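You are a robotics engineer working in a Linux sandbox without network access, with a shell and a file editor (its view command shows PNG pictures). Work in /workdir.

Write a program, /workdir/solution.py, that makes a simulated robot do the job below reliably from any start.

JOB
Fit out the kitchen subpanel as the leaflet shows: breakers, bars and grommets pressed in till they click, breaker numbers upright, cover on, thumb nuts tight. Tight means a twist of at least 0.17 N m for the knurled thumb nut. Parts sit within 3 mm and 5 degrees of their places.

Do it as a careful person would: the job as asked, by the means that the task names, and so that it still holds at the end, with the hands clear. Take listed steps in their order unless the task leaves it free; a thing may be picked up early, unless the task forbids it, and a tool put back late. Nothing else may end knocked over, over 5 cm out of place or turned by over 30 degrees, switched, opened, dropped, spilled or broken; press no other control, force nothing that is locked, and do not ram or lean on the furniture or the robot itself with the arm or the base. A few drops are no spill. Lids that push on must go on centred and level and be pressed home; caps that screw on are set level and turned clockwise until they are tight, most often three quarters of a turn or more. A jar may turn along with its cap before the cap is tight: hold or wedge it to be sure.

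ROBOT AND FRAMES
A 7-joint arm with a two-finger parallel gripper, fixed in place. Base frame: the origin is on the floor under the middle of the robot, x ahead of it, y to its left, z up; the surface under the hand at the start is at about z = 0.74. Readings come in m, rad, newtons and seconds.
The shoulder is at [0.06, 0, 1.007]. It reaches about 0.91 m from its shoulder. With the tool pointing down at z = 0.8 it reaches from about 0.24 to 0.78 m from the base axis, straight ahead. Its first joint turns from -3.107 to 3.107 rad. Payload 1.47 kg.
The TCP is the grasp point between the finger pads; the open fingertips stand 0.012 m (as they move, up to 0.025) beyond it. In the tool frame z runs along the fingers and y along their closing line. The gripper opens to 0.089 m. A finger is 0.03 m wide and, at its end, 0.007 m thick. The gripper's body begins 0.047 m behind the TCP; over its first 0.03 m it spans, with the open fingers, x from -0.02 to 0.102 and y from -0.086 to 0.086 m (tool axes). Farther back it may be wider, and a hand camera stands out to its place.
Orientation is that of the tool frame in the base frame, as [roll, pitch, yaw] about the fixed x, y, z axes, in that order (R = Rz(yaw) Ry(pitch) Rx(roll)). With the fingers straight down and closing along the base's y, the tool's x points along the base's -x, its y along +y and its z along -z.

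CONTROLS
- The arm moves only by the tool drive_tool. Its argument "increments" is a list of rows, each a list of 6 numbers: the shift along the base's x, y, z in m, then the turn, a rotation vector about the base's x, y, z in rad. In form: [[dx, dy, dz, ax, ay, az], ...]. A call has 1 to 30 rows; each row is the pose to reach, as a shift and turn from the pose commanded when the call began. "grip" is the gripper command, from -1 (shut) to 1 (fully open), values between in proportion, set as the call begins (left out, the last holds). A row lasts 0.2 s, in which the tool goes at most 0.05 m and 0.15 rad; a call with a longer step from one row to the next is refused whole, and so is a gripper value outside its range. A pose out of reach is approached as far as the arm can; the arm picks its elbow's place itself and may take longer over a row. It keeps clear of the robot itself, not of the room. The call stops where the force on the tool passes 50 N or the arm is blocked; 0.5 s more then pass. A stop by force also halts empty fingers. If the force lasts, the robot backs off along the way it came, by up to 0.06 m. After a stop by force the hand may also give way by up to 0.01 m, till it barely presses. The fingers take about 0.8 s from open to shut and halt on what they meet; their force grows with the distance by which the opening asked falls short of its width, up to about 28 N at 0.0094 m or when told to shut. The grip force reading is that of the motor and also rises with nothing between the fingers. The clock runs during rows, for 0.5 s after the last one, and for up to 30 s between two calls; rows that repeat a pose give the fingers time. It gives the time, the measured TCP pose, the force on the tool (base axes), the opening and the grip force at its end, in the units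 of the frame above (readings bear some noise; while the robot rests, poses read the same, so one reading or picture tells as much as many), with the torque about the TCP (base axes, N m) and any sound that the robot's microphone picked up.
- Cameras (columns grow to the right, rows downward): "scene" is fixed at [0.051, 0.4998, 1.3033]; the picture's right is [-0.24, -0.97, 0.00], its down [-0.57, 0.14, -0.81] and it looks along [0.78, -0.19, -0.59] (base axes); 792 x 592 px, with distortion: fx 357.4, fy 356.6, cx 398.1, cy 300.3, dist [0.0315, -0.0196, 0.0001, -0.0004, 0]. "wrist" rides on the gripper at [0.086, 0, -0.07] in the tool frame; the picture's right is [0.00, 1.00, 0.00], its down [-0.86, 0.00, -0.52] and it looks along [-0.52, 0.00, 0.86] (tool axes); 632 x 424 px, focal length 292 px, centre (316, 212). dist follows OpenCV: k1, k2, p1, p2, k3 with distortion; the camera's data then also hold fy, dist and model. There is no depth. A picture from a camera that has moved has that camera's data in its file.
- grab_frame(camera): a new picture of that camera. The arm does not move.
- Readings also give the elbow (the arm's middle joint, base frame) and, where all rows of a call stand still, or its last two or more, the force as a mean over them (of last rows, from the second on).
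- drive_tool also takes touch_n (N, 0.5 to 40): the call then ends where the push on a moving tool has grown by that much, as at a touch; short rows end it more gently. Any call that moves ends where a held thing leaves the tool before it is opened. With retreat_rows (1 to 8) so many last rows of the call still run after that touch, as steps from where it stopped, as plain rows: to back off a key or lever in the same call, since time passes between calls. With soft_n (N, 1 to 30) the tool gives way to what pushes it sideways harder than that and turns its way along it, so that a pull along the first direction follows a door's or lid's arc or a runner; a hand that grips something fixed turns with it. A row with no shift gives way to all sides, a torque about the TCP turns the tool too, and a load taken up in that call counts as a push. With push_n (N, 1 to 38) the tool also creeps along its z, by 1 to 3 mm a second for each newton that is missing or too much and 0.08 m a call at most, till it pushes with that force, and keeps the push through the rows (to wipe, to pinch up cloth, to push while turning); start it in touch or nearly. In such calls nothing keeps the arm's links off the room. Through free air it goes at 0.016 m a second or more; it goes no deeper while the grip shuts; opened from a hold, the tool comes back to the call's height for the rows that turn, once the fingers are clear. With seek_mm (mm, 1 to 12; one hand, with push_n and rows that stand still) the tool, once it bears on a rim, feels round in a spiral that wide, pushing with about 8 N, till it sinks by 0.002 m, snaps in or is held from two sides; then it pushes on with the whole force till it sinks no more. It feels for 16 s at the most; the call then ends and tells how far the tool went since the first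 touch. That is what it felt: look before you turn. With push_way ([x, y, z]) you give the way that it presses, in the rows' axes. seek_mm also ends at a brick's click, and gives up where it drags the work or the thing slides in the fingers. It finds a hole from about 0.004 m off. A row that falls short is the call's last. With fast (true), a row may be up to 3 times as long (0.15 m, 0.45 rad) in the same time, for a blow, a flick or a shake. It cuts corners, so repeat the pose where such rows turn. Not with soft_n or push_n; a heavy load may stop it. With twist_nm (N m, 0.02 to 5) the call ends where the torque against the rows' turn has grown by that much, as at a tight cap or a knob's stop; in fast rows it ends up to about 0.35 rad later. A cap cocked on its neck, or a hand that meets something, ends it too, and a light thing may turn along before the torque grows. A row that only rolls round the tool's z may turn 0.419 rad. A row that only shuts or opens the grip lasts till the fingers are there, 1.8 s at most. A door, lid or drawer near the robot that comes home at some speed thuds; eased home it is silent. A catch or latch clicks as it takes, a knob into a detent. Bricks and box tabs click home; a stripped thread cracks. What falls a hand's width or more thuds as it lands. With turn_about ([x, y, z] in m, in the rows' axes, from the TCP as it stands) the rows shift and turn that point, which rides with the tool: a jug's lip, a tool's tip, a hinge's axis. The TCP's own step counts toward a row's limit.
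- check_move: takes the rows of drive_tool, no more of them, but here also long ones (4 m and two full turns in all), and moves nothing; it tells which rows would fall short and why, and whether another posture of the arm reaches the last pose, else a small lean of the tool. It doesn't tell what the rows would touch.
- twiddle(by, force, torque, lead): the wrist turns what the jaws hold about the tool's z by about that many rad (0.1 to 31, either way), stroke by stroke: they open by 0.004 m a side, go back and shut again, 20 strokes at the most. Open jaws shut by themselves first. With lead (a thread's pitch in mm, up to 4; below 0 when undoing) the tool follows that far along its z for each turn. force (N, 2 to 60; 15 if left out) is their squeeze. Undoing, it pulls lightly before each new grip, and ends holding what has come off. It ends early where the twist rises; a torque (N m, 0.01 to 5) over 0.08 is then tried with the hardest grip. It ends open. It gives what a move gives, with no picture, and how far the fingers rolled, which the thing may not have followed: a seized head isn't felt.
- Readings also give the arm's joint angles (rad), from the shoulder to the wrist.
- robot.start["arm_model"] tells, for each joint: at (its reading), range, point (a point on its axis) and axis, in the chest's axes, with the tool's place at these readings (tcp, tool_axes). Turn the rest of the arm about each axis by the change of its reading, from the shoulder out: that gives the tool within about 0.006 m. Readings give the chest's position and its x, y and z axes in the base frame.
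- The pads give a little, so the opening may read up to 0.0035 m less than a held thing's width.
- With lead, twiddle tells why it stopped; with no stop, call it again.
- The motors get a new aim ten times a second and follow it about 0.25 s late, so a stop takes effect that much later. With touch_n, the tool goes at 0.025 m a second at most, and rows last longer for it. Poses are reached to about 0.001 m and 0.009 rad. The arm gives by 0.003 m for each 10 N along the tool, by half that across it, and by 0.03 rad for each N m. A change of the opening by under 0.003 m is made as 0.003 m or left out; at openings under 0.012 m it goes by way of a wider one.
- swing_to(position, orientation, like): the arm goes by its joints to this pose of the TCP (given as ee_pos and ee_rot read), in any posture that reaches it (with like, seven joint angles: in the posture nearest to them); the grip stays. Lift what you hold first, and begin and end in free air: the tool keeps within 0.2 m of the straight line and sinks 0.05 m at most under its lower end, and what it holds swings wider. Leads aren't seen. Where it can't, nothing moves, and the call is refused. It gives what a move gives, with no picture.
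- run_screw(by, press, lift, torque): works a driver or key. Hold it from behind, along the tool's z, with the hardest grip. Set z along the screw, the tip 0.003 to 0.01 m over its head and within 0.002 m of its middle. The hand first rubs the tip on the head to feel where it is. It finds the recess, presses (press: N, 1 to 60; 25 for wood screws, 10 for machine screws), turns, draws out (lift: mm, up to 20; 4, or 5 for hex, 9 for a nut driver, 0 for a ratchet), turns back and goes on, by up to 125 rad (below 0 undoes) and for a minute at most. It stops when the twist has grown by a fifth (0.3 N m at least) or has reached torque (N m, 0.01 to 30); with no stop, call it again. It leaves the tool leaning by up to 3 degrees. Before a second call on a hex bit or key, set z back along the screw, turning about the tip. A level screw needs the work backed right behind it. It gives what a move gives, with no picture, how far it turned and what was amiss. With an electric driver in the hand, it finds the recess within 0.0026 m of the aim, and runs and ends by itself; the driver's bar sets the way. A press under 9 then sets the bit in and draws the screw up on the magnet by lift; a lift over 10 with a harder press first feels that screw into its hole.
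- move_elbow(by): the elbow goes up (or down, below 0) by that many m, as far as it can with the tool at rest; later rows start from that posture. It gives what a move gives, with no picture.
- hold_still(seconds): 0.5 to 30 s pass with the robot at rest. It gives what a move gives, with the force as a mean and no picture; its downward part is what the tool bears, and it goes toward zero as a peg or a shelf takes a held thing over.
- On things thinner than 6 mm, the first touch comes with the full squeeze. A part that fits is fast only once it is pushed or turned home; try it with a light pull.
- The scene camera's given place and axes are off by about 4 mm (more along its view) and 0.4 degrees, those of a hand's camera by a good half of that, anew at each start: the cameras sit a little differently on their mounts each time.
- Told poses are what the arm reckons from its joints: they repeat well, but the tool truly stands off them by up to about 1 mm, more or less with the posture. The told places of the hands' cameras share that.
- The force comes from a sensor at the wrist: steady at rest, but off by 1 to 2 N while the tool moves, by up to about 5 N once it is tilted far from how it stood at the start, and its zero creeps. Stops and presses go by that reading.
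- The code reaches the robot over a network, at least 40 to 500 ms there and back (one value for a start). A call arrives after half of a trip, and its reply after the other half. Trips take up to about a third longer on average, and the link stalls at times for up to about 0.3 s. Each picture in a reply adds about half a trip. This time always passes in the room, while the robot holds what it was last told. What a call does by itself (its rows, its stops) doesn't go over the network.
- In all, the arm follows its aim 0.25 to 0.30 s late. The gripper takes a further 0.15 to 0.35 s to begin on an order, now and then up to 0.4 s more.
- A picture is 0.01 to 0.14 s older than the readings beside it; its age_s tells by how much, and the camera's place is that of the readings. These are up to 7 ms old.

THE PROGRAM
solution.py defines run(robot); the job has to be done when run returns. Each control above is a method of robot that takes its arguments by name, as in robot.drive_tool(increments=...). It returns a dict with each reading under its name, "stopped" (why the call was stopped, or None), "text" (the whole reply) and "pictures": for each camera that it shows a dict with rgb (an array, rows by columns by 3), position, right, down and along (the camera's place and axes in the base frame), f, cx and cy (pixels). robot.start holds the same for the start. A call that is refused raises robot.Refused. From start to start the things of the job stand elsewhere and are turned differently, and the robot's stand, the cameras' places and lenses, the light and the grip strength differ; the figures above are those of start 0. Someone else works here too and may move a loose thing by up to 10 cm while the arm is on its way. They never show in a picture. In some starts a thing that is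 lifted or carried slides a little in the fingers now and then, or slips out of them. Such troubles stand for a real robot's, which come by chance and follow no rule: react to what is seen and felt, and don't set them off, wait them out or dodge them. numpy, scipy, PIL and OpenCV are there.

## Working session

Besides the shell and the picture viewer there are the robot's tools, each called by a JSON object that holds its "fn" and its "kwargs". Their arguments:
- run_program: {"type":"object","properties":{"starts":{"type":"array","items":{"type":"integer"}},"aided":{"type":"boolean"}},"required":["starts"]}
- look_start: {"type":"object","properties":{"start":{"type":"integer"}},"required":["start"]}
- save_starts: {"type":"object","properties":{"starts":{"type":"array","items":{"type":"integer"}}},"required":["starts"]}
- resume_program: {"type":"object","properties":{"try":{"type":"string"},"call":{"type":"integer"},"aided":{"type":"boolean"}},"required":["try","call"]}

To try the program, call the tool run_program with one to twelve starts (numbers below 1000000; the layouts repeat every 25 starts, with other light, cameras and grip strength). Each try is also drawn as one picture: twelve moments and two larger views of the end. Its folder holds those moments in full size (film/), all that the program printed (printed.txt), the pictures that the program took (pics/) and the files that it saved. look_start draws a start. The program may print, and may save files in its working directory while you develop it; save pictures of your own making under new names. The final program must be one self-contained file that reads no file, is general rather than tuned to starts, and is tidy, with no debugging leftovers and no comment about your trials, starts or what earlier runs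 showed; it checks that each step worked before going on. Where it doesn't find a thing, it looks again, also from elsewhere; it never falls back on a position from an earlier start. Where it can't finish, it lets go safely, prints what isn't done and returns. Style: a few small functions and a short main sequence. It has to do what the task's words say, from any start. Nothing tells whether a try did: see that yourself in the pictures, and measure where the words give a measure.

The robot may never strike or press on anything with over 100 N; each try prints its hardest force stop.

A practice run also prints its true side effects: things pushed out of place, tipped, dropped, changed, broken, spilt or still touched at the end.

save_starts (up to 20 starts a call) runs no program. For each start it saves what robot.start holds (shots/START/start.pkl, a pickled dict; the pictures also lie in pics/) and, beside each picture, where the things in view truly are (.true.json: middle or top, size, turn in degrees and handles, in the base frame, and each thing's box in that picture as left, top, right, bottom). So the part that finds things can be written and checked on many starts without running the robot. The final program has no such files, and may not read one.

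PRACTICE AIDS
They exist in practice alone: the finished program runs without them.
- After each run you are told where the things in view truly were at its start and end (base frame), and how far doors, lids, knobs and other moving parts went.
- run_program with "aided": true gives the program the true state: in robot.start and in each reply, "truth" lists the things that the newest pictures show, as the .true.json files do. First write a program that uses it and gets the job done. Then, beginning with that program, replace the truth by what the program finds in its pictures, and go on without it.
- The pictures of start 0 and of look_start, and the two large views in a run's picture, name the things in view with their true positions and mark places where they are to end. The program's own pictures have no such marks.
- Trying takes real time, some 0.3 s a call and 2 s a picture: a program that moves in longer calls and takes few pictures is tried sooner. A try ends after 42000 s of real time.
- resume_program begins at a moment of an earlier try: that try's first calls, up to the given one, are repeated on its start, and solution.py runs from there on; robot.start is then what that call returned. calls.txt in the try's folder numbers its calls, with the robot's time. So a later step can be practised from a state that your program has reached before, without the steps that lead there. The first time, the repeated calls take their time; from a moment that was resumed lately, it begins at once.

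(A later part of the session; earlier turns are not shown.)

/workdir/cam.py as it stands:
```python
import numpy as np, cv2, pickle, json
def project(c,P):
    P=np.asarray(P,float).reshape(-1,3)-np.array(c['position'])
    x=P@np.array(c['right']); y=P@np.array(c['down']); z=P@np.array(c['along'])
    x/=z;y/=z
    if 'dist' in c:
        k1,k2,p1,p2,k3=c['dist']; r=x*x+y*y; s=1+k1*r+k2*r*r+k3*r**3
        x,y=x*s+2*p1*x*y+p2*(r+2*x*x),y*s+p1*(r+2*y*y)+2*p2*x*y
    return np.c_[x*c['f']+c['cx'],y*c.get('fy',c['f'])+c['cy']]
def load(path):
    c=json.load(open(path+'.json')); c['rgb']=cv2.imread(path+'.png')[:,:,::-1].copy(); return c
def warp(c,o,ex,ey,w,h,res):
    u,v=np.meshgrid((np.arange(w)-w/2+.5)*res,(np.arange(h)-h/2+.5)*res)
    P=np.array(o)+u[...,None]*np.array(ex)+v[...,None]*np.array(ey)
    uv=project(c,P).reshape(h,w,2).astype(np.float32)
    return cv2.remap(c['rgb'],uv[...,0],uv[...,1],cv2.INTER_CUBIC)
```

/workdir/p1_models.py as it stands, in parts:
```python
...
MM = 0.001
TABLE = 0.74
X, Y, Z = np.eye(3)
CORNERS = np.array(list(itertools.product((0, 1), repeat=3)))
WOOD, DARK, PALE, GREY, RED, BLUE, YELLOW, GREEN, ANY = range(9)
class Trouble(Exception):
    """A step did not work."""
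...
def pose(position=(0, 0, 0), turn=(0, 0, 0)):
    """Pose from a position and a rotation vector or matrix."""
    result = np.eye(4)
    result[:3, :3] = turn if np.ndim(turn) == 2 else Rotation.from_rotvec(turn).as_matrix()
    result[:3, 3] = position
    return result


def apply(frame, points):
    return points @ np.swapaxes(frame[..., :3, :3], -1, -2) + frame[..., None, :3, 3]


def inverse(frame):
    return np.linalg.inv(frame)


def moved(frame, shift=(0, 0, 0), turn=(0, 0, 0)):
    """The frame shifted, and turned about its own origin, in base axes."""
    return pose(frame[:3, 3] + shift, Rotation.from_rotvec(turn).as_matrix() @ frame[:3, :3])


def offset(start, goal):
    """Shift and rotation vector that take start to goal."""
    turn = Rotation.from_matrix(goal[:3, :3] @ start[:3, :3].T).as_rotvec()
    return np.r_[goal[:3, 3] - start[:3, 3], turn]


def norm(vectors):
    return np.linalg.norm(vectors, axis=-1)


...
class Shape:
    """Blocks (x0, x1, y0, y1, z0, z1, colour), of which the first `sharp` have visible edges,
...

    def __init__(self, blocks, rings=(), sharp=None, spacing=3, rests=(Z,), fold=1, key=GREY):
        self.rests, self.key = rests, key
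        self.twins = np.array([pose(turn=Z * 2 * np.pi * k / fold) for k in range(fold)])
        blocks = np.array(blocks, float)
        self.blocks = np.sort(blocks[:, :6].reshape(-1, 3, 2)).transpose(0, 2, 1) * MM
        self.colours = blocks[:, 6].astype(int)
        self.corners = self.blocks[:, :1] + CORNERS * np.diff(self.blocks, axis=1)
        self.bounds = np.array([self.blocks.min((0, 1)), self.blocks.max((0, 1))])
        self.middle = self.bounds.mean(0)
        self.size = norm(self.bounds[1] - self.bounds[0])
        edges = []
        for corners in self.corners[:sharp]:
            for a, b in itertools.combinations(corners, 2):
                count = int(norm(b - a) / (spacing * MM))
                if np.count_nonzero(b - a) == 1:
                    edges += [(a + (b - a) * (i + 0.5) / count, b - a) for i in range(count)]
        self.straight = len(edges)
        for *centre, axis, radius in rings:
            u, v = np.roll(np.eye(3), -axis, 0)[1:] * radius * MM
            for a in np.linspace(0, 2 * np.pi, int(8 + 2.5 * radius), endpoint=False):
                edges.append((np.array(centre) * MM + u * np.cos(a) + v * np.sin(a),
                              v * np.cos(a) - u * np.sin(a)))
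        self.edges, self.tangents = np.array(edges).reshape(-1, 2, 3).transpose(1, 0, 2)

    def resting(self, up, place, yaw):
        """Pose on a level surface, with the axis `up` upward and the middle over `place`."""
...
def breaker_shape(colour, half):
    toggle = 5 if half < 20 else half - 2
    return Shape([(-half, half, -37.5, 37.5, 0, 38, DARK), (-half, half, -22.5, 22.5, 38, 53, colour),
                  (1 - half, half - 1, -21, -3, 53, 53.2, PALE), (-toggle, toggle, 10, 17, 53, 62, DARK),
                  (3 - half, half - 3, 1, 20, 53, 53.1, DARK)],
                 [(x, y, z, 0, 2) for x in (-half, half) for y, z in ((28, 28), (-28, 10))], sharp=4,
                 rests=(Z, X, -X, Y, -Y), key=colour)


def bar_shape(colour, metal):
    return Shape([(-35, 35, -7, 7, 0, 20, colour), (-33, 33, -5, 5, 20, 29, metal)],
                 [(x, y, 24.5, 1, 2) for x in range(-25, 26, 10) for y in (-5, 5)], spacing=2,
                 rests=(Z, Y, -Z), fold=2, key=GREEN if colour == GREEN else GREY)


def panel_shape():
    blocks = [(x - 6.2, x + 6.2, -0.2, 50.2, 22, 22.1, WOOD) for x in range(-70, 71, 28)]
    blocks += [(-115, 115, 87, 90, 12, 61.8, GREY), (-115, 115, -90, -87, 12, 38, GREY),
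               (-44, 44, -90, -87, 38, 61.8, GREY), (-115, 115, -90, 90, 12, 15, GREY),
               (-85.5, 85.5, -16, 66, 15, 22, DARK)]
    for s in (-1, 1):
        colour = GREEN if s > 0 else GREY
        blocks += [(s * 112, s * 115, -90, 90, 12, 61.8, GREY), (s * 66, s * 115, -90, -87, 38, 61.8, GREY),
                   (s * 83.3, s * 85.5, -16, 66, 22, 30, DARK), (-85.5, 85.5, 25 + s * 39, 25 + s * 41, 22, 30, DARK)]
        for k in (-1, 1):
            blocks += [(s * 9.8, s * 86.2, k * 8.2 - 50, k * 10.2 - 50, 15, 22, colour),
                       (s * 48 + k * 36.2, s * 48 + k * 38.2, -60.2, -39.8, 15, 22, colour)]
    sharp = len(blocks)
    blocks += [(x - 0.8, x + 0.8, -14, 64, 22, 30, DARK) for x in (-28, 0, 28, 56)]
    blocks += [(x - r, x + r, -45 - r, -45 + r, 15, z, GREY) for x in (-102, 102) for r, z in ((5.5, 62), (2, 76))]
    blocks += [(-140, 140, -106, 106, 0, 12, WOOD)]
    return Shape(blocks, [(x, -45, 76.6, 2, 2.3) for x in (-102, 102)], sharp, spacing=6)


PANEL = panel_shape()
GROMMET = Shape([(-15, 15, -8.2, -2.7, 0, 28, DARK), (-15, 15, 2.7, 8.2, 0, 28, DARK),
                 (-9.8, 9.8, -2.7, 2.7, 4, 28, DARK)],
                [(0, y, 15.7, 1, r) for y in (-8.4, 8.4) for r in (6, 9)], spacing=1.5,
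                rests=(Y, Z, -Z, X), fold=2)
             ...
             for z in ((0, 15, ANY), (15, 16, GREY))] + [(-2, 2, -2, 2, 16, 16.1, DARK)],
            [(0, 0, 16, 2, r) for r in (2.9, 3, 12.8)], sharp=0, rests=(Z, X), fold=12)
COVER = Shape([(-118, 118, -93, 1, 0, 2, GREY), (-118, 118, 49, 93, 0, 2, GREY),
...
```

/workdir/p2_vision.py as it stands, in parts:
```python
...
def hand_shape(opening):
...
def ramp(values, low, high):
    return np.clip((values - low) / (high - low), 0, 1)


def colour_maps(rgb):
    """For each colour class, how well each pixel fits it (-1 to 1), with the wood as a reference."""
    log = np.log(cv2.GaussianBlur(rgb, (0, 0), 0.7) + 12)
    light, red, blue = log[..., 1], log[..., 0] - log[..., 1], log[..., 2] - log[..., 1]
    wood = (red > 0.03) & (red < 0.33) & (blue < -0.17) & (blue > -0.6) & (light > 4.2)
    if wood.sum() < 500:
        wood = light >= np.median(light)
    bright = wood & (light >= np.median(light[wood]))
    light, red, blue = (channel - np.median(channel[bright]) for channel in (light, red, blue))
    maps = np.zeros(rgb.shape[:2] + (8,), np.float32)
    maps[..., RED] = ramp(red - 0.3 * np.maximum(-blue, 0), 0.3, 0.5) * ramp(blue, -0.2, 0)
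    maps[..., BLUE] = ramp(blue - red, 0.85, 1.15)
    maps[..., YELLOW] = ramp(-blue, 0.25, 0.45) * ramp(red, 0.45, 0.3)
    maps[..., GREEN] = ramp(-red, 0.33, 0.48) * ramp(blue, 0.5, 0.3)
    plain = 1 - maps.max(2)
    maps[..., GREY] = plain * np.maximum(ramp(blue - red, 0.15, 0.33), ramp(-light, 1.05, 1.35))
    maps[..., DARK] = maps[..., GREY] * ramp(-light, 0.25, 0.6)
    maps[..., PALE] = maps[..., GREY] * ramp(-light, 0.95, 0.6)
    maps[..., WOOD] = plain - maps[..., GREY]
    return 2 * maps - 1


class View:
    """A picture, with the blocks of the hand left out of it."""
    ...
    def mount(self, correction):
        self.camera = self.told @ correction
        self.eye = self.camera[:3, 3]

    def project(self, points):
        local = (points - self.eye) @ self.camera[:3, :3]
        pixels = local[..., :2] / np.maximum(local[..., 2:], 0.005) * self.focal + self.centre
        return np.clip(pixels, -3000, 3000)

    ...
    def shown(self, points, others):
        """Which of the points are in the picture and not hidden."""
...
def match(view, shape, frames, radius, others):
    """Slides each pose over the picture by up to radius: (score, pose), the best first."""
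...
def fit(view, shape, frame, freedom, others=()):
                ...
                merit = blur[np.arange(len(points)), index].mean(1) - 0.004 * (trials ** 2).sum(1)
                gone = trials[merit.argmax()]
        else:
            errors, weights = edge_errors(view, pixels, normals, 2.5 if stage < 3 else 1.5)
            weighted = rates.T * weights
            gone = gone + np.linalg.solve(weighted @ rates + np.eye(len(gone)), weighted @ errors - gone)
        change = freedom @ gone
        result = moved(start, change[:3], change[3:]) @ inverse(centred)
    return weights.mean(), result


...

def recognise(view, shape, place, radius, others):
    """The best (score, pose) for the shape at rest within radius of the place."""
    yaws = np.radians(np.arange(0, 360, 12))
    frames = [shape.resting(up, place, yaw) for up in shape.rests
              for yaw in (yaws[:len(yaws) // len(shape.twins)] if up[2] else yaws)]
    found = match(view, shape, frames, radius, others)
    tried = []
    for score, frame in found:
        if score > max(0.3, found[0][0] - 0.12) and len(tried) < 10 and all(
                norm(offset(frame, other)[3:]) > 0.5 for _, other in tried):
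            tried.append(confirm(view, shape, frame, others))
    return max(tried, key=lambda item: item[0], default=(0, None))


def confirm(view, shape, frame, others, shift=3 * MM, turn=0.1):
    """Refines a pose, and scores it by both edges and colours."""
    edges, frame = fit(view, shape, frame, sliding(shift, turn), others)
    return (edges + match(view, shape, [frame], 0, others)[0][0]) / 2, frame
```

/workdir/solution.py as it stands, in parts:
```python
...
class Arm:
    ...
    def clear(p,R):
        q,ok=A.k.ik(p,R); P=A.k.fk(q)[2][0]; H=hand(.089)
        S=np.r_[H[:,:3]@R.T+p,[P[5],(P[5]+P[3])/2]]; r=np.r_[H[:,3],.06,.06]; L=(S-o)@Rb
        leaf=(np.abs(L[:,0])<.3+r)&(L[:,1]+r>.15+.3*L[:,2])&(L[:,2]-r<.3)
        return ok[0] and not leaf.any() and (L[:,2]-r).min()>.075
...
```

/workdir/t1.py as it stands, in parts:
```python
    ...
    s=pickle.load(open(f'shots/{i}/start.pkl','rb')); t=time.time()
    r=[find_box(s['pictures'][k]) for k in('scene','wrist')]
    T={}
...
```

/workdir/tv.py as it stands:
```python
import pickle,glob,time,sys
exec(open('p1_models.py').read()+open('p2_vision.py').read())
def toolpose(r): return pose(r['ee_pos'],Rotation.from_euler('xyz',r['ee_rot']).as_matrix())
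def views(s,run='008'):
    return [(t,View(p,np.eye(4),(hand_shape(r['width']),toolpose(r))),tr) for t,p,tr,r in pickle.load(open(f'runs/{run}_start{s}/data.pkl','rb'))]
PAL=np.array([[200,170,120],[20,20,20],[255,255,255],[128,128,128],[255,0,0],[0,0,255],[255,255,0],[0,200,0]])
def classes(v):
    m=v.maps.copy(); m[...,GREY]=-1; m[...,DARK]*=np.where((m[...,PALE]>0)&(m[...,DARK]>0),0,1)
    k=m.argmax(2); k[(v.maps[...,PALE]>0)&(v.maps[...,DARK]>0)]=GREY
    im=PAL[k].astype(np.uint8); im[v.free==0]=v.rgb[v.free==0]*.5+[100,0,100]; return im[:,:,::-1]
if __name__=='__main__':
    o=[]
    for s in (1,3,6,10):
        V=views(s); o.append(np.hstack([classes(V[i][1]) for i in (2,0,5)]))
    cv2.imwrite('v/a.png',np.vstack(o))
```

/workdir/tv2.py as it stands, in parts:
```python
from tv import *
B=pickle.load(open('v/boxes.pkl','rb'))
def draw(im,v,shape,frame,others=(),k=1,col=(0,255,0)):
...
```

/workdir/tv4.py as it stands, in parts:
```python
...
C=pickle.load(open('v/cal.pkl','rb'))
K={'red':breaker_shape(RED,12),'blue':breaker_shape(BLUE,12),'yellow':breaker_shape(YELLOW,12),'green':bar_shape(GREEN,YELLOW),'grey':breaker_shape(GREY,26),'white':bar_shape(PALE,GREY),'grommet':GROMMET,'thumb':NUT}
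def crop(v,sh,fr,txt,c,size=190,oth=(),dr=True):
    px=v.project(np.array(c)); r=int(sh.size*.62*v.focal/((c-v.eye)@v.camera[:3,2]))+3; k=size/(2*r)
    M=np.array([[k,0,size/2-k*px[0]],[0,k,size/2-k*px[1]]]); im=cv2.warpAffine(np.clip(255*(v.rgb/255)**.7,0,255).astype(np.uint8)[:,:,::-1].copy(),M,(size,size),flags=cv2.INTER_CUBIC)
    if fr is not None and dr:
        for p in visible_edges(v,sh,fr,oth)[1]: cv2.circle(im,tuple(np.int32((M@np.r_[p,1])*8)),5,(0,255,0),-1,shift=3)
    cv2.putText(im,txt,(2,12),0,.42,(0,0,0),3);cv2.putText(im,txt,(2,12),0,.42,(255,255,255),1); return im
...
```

```bash
cd /workdir && python3 - <<'E'
s=open('p1_models.py').read()
s=s.replace("rests=(Z,), fold=1, key=GREY):\n        self.rests, self.key = rests, key","rests=(Z,), odd=(), fold=1, key=GREY):\n        self.rests, self.odd, self.key = rests, odd, key")
s=s.replace("rests=(Z, X, -X, Y, -Y), key","rests=(Z, X, -X), odd=(Y, -Y), key")
s=s.replace("[(x, y, 24.5, 1, 2) for x in range(-25, 26, 10) for y in (-5, 5)], spacing=2,","[(x, *ring) for x in range(-25, 26, 10) for ring in ((-5, 24.5, 1, 2), (5, 24.5, 1, 2), (0, 30, 2, 3))],\n                 spacing=2,")
s=s.replace("rests=(Z, Y, -Z), fold=2","rests=(Z, Y), odd=(-Z,), fold=2")
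s=s.replace("rests=(Z, X), fold=12","odd=(X,), fold=12")
open('p1_models.py','w').write(s)
s=open('p2_vision.py').read()
s=s.replace("ramp(-blue, 0.25, 0.45) * ramp(red, 0.45, 0.3)","ramp(-blue, 0.08, 0.26) * ramp(red, 0.28, 0.18)")
s=s.replace("ramp(-red, 0.33, 0.48) * ramp(blue, 0.5, 0.3)","ramp(-red, 0.2, 0.38) * ramp(blue, 0.25, 0.1)")
s=s.replace("ramp(blue - red, 0.85, 1.15)","ramp(blue - red, 0.65, 1)")
s=s.replace("ramp(blue - red, 0.15, 0.33), ramp(-light, 1.05, 1.35))","ramp(blue - red, 0.12, 0.28), ramp(-light, 1.15, 1.45))")
s=s.replace("ramp(-light, 0.25, 0.6)","ramp(-light, 0.15, 0.5)").replace("ramp(-light, 0.95, 0.6)","ramp(-light, 0.85, 0.45)")
s=s.replace("return weights.mean(), result","return (weights.sum() + 6) / (len(weights) + 20), result")
a=s.index("def recognise"); b=s.index("def confirm")
s=s[:a]+'''def recognise(view, shape, place, radius, others):
    """The best (score, pose) for the shape at rest within radius of the place."""
    yaws = np.radians(np.arange(0, 360, 12))
    best = (0, None)
    for rests, doubt in ((shape.rests, 0), (shape.odd, 0.1)):
        frames = [shape.resting(up, place, yaw) for up in rests
                  for yaw in (yaws[:len(yaws) // len(shape.twins)] if up[2] else yaws)]
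        found = match(view, shape, frames, radius, others) if frames and best[0] < 0.6 else []
        tried = []
        for score, frame in found:
            if score > max(0.3, found[0][0] - 0.15) and len(tried) < 12 and all(
                    norm(offset(frame, other)[3:]) > 0.5 for other in tried):
                tried.append(frame)
                score, frame = confirm(view, shape, frame, others)
                best = max(best, (score - doubt, frame), key=lambda item: item[0])
    return best


'''+s[b:]
open('p2_vision.py','w').write(s)
E
sed -i 's/def crop(v,sh,fr,txt,c,size=190/def crop(v,sh,fr,txt,c,size=190/' tv4.py; python3 tv4.py grommet,green 0.5
```

```text
(no output)
```

View /workdir/v/a.png

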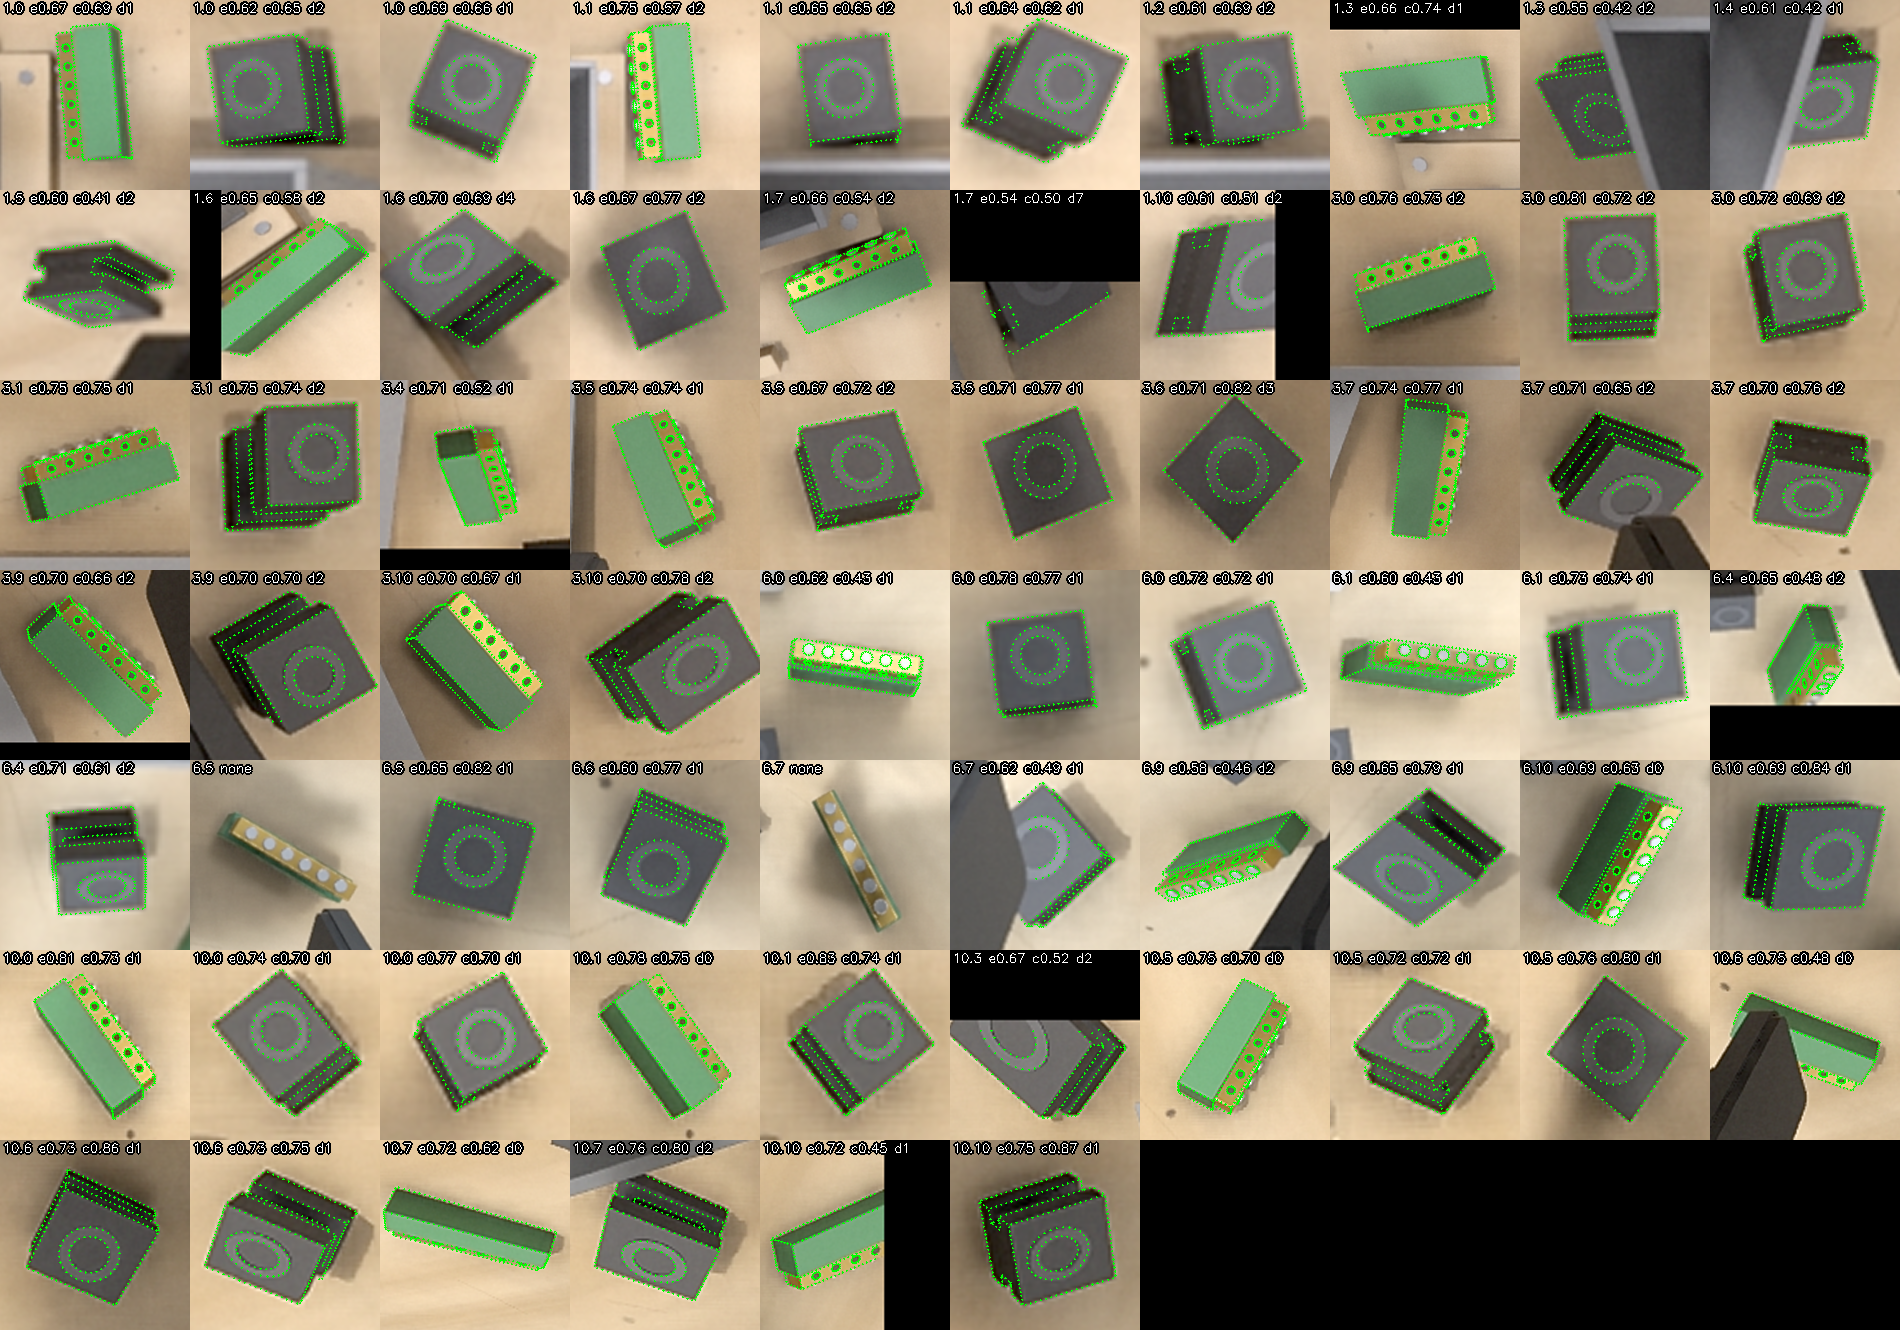

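```bash
cd /workdir && python3 - <<'E'
s=open('p1_models.py').read()
a=s.index("def bar_shape"); b=s.index("def panel_shape")
s=s[:a]+'''def bar_shape(colour, metal):
    screws = range(-25, 26, 10)
    return Shape([(-35, 35, -7, 7, 0, 20, colour), (-33, 33, -5, 5, 20, 29, metal)]
                 + [(x - 2.6, x + 2.6, -2.6, 2.6, 29, 30, PALE) for x in screws],
                 [(x, *ring) for x in screws for ring in ((-5, 24.5, 1, 2), (5, 24.5, 1, 2), (0, 30, 2, 3))],
                 sharp=2, spacing=2, rests=(Z, Y), odd=(-Z,), fold=2, key=GREEN if colour == GREEN else GREY)


'''+s[b:]
open('p1_models.py','w').write(s)
s=open('p2_vision.py').read()
s=s.replace("score > max(0.3, found","score > max(0.2, found")
open('p2_vision.py','w').write(s)
E
cat > tv6.py <<'E'
from tv4 import *
for s in (1,3,6,10):
    V=views(s); P,mt=C[s]; R={}
    for i,(t,v,tr) in enumerate(V):
        v.mount(mt)
        for x in tr:
            if 'grommet' not in x['name']: continue
            sh=GROMMET; c=np.array(x['centre']); oth=[(PANEL,P)]
            if not v.shown(c[None],oth)[0] or norm(c-v.eye)>.42: continue
            sc,fr=recognise(v,sh,np.r_[c[:2],P[2,3]],.008,oth)
            if fr is None or sc<.6: continue
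            m=apply(fr,sh.middle[None])[0]
            al=[confirm(v,sh,pose(m)@pose(turn=Z*k*np.pi/2)@pose(-m)@fr,oth)[0] for k in (1,2,3)]
            R.setdefault((tuple(c),x['yaw']),[]).append(f"{np.degrees(np.arctan2(fr[1,2],fr[0,2])):.0f}[{norm(c-v.eye)*100:.0f}cm {sc-max(al):.2f}]")
    for k in R: print(s,k[1],*R[k])
E
python3 tv6.py; python3 tv4.py green,red,blue,yellow 0.42
```

```text
1 -68.0 -158[39cm 0.06] -158[22cm 0.07]
1 -127.0 142[36cm 0.02] 144[38cm 0.04]
3 47.0 -42[40cm 0.04] -43[25cm 0.05] -42[22cm 0.07] -43[25cm 0.01] -42[28cm 0.03]
3 -124.0 147[39cm 0.05] 146[22cm 0.06] 147[27cm 0.04] 146[32cm 0.04]
6 142.0 53[36cm 0.07] 52[22cm 0.04] 52[28cm 0.00] 52[29cm 0.04]
6 -114.0 156[39cm 0.09] 156[20cm 0.01]
10 39.0 -51[41cm 0.02] -51[40cm 0.04] -52[31cm 0.03] -51[20cm 0.05] -51[20cm 0.06]
10 -61.0 -150[38cm 0.02] -151[23cm 0.07] -151[31cm 0.03] -151[32cm 0.04]
```

View /workdir/v/a.png

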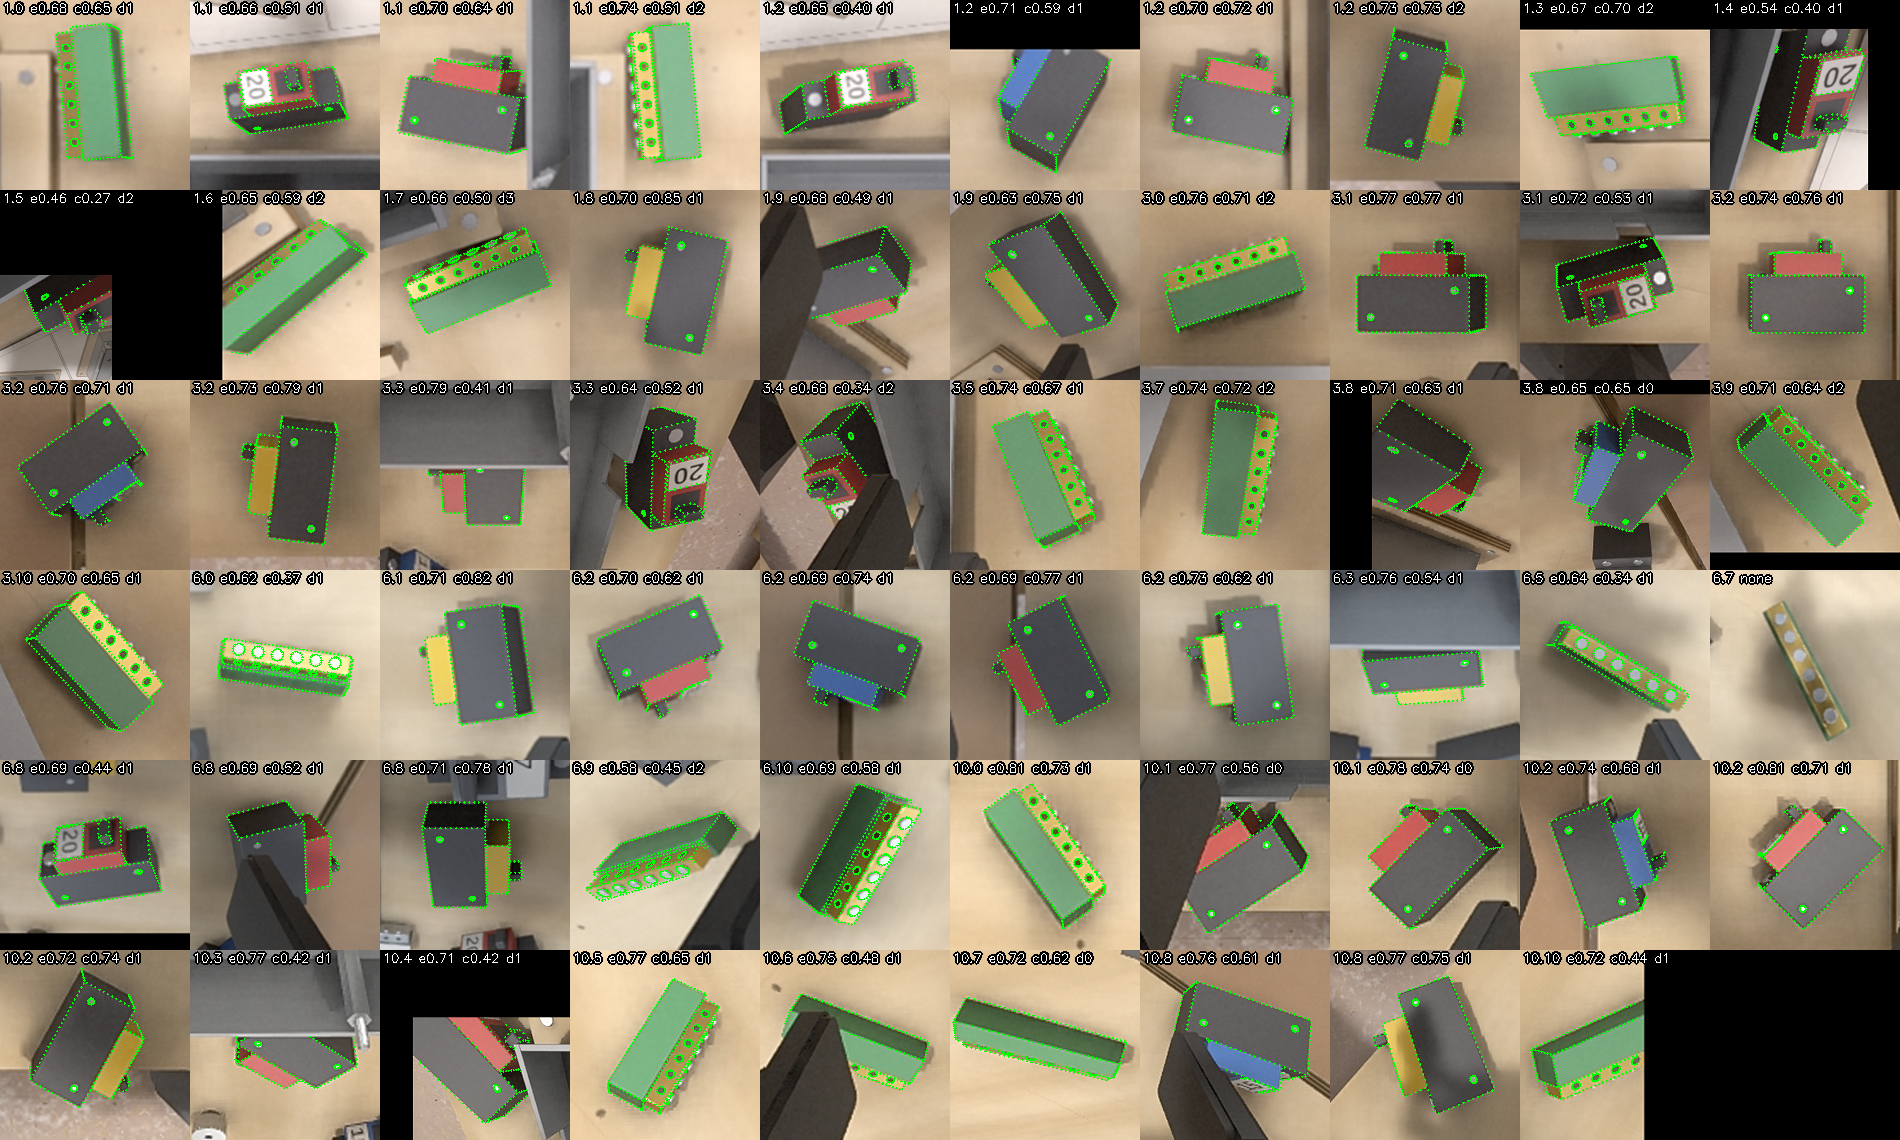

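```bash
cd /workdir
cat > t2.py <<'E'
import pickle,numpy as np,cv2,json,glob
from cam import *
B=pickle.load(open('v/boxes.pkl','rb')); o=[]
for s in (0,2,4,5,7,8,9,11,13,15,18,23):
    x,y,a=B[s]; a=np.round(a/(np.pi/4))*np.pi/4; ex=np.array([np.cos(a),np.sin(a),0]); ey=np.array([-np.sin(a),np.cos(a),0])
    c=pickle.load(open(f'shots/{s}/start.pkl','rb'))['pictures']['scene']
    im=warp(c,np.array([x,y,.745])+.1*ey,ex,-ey,630,270,.003)[:,:,::-1].copy()
    for X in (-.5,-.36,.45): cv2.line(im,(int(315+X/.003),0),(int(315+X/.003),270),(0,255,0))
    for Y in (-.17,.17): cv2.line(im,(0,int(135-(Y-.1)/.003)),(630,int(135-(Y-.1)/.003)),(0,255,0))
    cv2.putText(im,str(s),(5,20),0,.7,(0,0,255),2); o.append(im)
cv2.imwrite('v/a.png',np.vstack([np.hstack(o[i:i+3]) for i in range(0,12,3)]))
E
python3 t2.py
```

```text
(no output)
```

View /workdir/v/a.png

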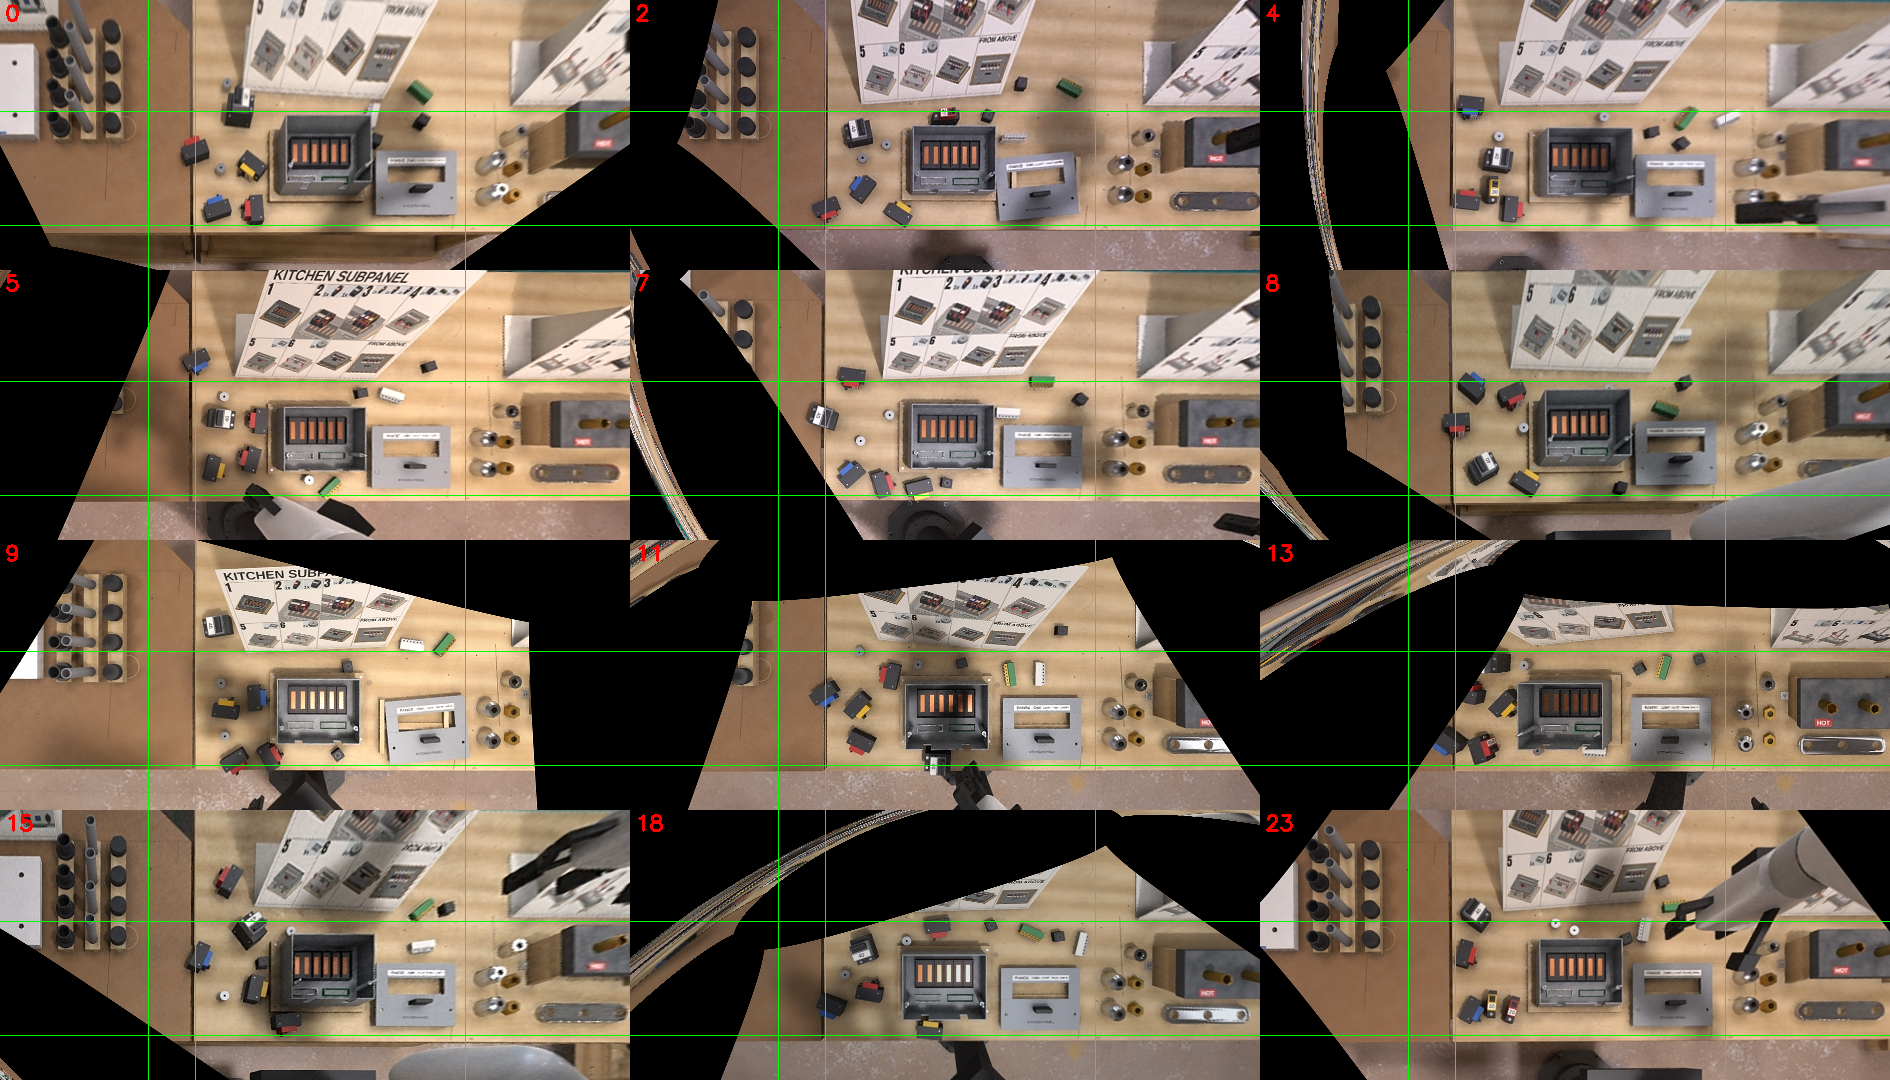

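```bash
cd /workdir && cat > p3_arm.py <<'E'


# ---------------------------------------------------------------- moving

def clearance(shape, frames, others):
    """The least gap, up to 30 mm, between the shape at each of the frames and the others."""
    gaps = np.full(len(frames), 30 * MM)
    for other, frame in others:
        local = inverse(frame) @ frames
        apart = apply(local, shape.centres)[:, :, None] - other.centres
        n, a, b = np.nonzero(norm(np.maximum(np.abs(apart) - other.halves, 0)) < norm(shape.halves)[:, None] + 30 * MM)
        own = np.swapaxes(local[n, :3, :3], 1, 2)
        axes = np.hstack([own, own * 0 + np.eye(3), np.cross(own[:, :, None], np.eye(3)).reshape(-1, 9, 3)])
        axes /= norm(axes)[..., None] + 1e-9
        gap = (np.abs(axes @ apart[n, a, b, :, None]) - np.abs(axes) @ other.halves[b, :, None]
               - np.abs(axes @ local[n, :3, :3]) @ shape.halves[a, :, None])
        np.minimum.at(gaps, n, gap.max((1, 2)))
    return gaps


class Arm:
    """The robot's kinematics and controls. `tool`, `joints` and `opening` are its newest readings."""

    def __init__(self, robot):
        self.robot, model = robot, robot.start["arm_model"]
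        self.note(robot.start)
        self.zero, self.home = np.array(model["at"]), self.tool
        self.limits = np.array(model["range"]) + [0.2, -0.2]
        self.points = np.add(model["point"], robot.start["chest position"])
        self.axes = model["axis"] / norm(model["axis"])[:, None]
        self.twists = np.zeros((7, 4, 4))
        self.twists[:, :3, :3] = np.cross(np.eye(3), self.axes[:, None])
        self.twists[:, :3, 3] = np.cross(self.points, self.axes)

    def note(self, reply):
        self.tool = pose(reply["ee_pos"], Rotation.from_euler("xyz", reply["ee_rot"]).as_matrix())
        self.joints, self.opening = np.array(reply["joint angles"]), reply["width"]
        return reply

    def chain(self, joints):
        """Tool poses, and the joints' places and axes, for rows of joint angles."""
        turns = (joints - self.zero)[..., None, None]
        links = np.eye(4) + np.sin(turns) * self.twists + (1 - np.cos(turns)) * (self.twists @ self.twists)
        for j in range(1, 7):
            links[:, j] = links[:, j - 1] @ links[:, j]
        axes = (links[..., :3, :3] @ self.axes[..., None])[..., 0]
        return links[:, 6] @ self.home, apply(links, self.points[:, None])[:, :, 0], axes

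    def solve(self, goals, joints=None):
        """Joint angles, with the elbow up, for tool poses, and which of the poses they reach."""
        if joints is None:
            azimuth = np.arctan2(*(goals[:, :3, 3] - self.points[0]).T[1::-1])
            roll = (azimuth - np.arctan2(-goals[:, 0, 1], goals[:, 1, 1])) % (2 * np.pi) - np.pi
            joints = np.c_[azimuth, np.tile([0.1, 0, 1.4, 0, 1.3], (len(goals), 1)), roll]
        for step in range(40):
            tools, points, axes = self.chain(joints)
            turns = Rotation.from_matrix(goals[:, :3, :3] @ np.swapaxes(tools[:, :3, :3], 1, 2)).as_rotvec()
            errors = np.c_[goals[:, :3, 3] - tools[:, :3, 3], 0.3 * turns]
            rates = np.dstack([np.cross(axes, tools[:, None, :3, 3] - points), 0.3 * axes])
            pull = -0.3 * joints * (np.arange(7) == 2) * (step < 30)
            wanted = np.linalg.solve(np.swapaxes(rates, 1, 2) @ rates + 4e-4 * np.eye(6),
                                     (errors - (pull[:, None] @ rates)[:, 0])[..., None])
            change = pull + (rates @ wanted)[..., 0]
            change /= np.maximum(np.abs(change).max(1, keepdims=True) / 0.3, 1)
            joints = np.clip(joints + change, *self.limits.T)
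        return joints, (norm(errors) < 0.3 * MM) & (joints[:, 3] > 0.35)

    def gaps(self, joints, carried, others):
        """Clearance of the forearm and of the (shape, pose in the tool's frame) pairs it carries."""
        tools, points, _ = self.chain(joints)
        links = np.tile(np.eye(4), (4, len(joints), 1, 1))
        links[..., :3, 3] = np.linspace(points[:, 5], points[:, 3], 4)
        forearm = clearance(LINK, links.reshape(-1, 4, 4), others).reshape(4, -1)
        return np.min([*forearm] + [clearance(shape, tools @ seat, others) for shape, seat in carried], 0)

    def route(self, goal, carried, others):
        """Joint angles by way of which the arm reaches the goal and keeps clear."""
        ends = np.array([self.joints, goal])
        needed = min(20 * MM, 0.8 * self.gaps(ends, carried, others).min())
        random = np.random.default_rng(0)
        for spread in (0, 0.1, 0.15, 0.2, 0.3, 0.4, 0.5, 0.6):
            count = 25 if spread else 1
            detours = spread * (random.normal(size=(count, 1, 7)) * [0.4, 0.6, 0, 1, 0.5, 1, 0.5] - np.eye(7)[1])
            shares = np.sort(random.uniform(0, 1, (count, 2, 1)), 1) * bool(spread)
            vias = np.clip(self.joints + shares * (goal - self.joints) + detours, *self.limits.T)
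            paths = np.hstack([np.tile(ends[0], (count, 1, 1)), vias, np.tile(ends[1], (count, 1, 1))])
            along = np.linspace(paths[:, :-1], paths[:, 1:], 16 if spread else 40, axis=2)
            gaps = self.gaps(along.reshape(-1, 7), carried, others).reshape(count, -1).min(1)
            if gaps.max() >= needed:
                lengths = np.abs(np.diff(paths, axis=1)).max(2).sum(1)
                return paths[np.argmin(lengths + 99 * (gaps < needed)), 1 if spread else 3:]
        raise Trouble("no clear way for the arm")

    def swing(self, joints):
        """Goes straight through joint space, in pieces that are short enough to be followed."""
        pieces = int(np.abs(joints - self.joints)[:6].max() / 1.3) + 1
        vias = np.linspace(self.joints, joints, pieces + 1)[1:]
        for via, tool in zip(vias, self.chain(vias)[0]):
            euler = Rotation.from_matrix(tool[:3, :3]).as_euler("xyz")
            try:
                reply = self.robot.swing_to(position=tool[:3, 3].tolist(), orientation=euler.tolist(), like=via.tolist())
            except self.robot.Refused as refusal:
                raise Trouble(f"swing refused: {refusal}") from None
            if self.note(reply)["stopped"]:
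                raise Trouble(f"swing stopped: {reply['stopped']}")

    def rows(self, rows, **options):
        return self.note(self.robot.drive_tool(increments=np.array(rows, float).tolist(), **options))

    def drive(self, goal, **options):
        """Goes straight to a pose near by."""
        change = offset(self.tool, goal)
        count = int(max(norm(change[:3]) / 0.025, norm(change[3:]) / 0.12)) + 1
        return self.rows(np.linspace(0, change, count + 1)[1:31], **options)

    def lower(self, depth, force, slowly=0.0):
        """Goes down, the last stretch slowly, and tells whether a touch ended that."""
        fast = np.linspace(0, depth - slowly, int((depth - slowly) / 0.04) + 2)[1:]
        slow = np.linspace(depth - slowly, depth, round(slowly / MM) + 1)[1:]
        return bool(self.rows(np.outer(np.r_[fast, slow], [0, 0, -1, 0, 0, 0]), touch_n=force)["stopped"])

    def rise(self, height, **options):
        return self.drive(moved(self.tool, Z * height), **options)

    def jaws(self, opening):
        return self.rows(np.zeros((1, 6)), grip=grip_value(opening))


def grip_value(opening):
    return float(np.clip(2 * opening / WIDEST - 1, -1, 1))
E
python3 - <<'E'
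s=open('/workdir/p1_models.py').read()
s=s.replace("TABLE = 0.74\n","TABLE = 0.74\nWIDEST = 0.089\n")
s=s.replace("        self.colours = blocks","        self.centres, self.halves = self.blocks.mean(1), np.diff(self.blocks, axis=1)[:, 0] / 2\n        self.colours = blocks")
s+='''LINK = Shape([(-45, 45, -45, 45, -45, 45, ANY)], sharp=0)
'''
open('/workdir/p1_models.py','w').write(s)
E
python3 - <<'E'
import pickle,numpy as np
st=pickle.load(open('/workdir/shots/0/start.pkl','rb')); print(st['arm_model']); print(st['text'][:1500]); print({k:v for k,v in st['pictures']['scene'].items() if k!='rgb'})
E
```

```text
{'at': [-0.77632, -0.25744, 0.38083, 2.03575, 0.09669, 1.3467, 2.71242], 'range': [[-3.05433, 3.05433], [-2.02458, 2.05949], [-3.05433, 3.05433], [-0.05236, 3.15905], [-3.05433, 3.05433], [-1.65806, 3.10669], [-3.05433, 3.05433]], 'point': [[0.06, 0.0, 0.0], [0.06, 0.0, 0.0], [0.0068, 0.0523, 0.2833], [0.0541, 0.0332, 0.2958], [0.3765, -0.1059, 0.2948], [0.3765, -0.1059, 0.2948], [0.4456, -0.1375, 0.1978]], 'axis': [[0.0, 0.0, 1.0], [0.7006, 0.7135, 0.0], [-0.1817, 0.1784, 0.967], [0.394, 0.9142, -0.0946], [0.8868, -0.4052, -0.2223], [0.4155, 0.9096, -0.0005], [-0.0003, -0.0004, -1.0]], 'slides': [False, False, False, False, False, False, False], 'tcp': [0.4456, -0.1376, 0.048], 'tool_axes': [[-1.0, -0.0008, 0.0003], [-0.0008, 1.0, -0.0004], [-0.0003, -0.0004, -1.0]]}
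clock: 0.0
ee_pos: [0.4454, -0.1376, 1.055]
ee_rot: [3.141, 0.0, 3.142]
force: [0.0, 0.0, 0.0]
moment: [0.0, 0.0, 0.0]
width: 0.0889
finger_force: 0.1
joint angles: [-0.777, -0.258, 0.38, 2.035, 0.096, 1.347, 2.712]
elbow: [0.054, 0.0333, 1.3031]
chest position: [-0.0001, -0.0, 1.0071]
chest axes: [[1.0, -0.0004, 0.0], [0.0004, 1.0, 0.0], [0.0, 0.0, 1.0]]
{'position': array([0.051 , 0.4998, 1.3033]), 'right': array([-0.2389, -0.971 ,  0.    ]), 'down': array([-0.5736,  0.1411, -0.8069]), 'along': array([ 0.7835, -0.1928, -0.5907]), 'f': 357.4, 'cx': 398.1, 'cy': 300.3, 'fy': 356.6, 'dist': array([ 0.0315, -0.0196,  0.0001, -0.0004,  0.    ]), 'model': 'radial', 'age_s': 0.092}
```

```bash
cd /workdir && cat > t3.py <<'E'
from tv2 import *
o=[]
for s,i in ((3,5),(10,6)):
    t,p,tr,r=pickle.load(open(f'runs/008_start{s}/data.pkl','rb'))[i]
    v=View(p,pickle.load(open('v/cal.pkl','rb'))[s][1]); im=cv2.resize(np.uint8(255*(v.rgb/255)**.6)[:,:,::-1],None,fx=1.5,fy=1.5)
    h=hand_shape(r['width'])
    for c in h.corners[:8]:
        cv2.polylines(im,[cv2.convexHull(np.int32(v.project(apply(toolpose(r),c))*1.5))],True,(0,255,0))
    o.append(im)
cv2.imwrite('v/a.png',np.hstack(o))
E
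python3 t3.py
```

```text
(no output)
```

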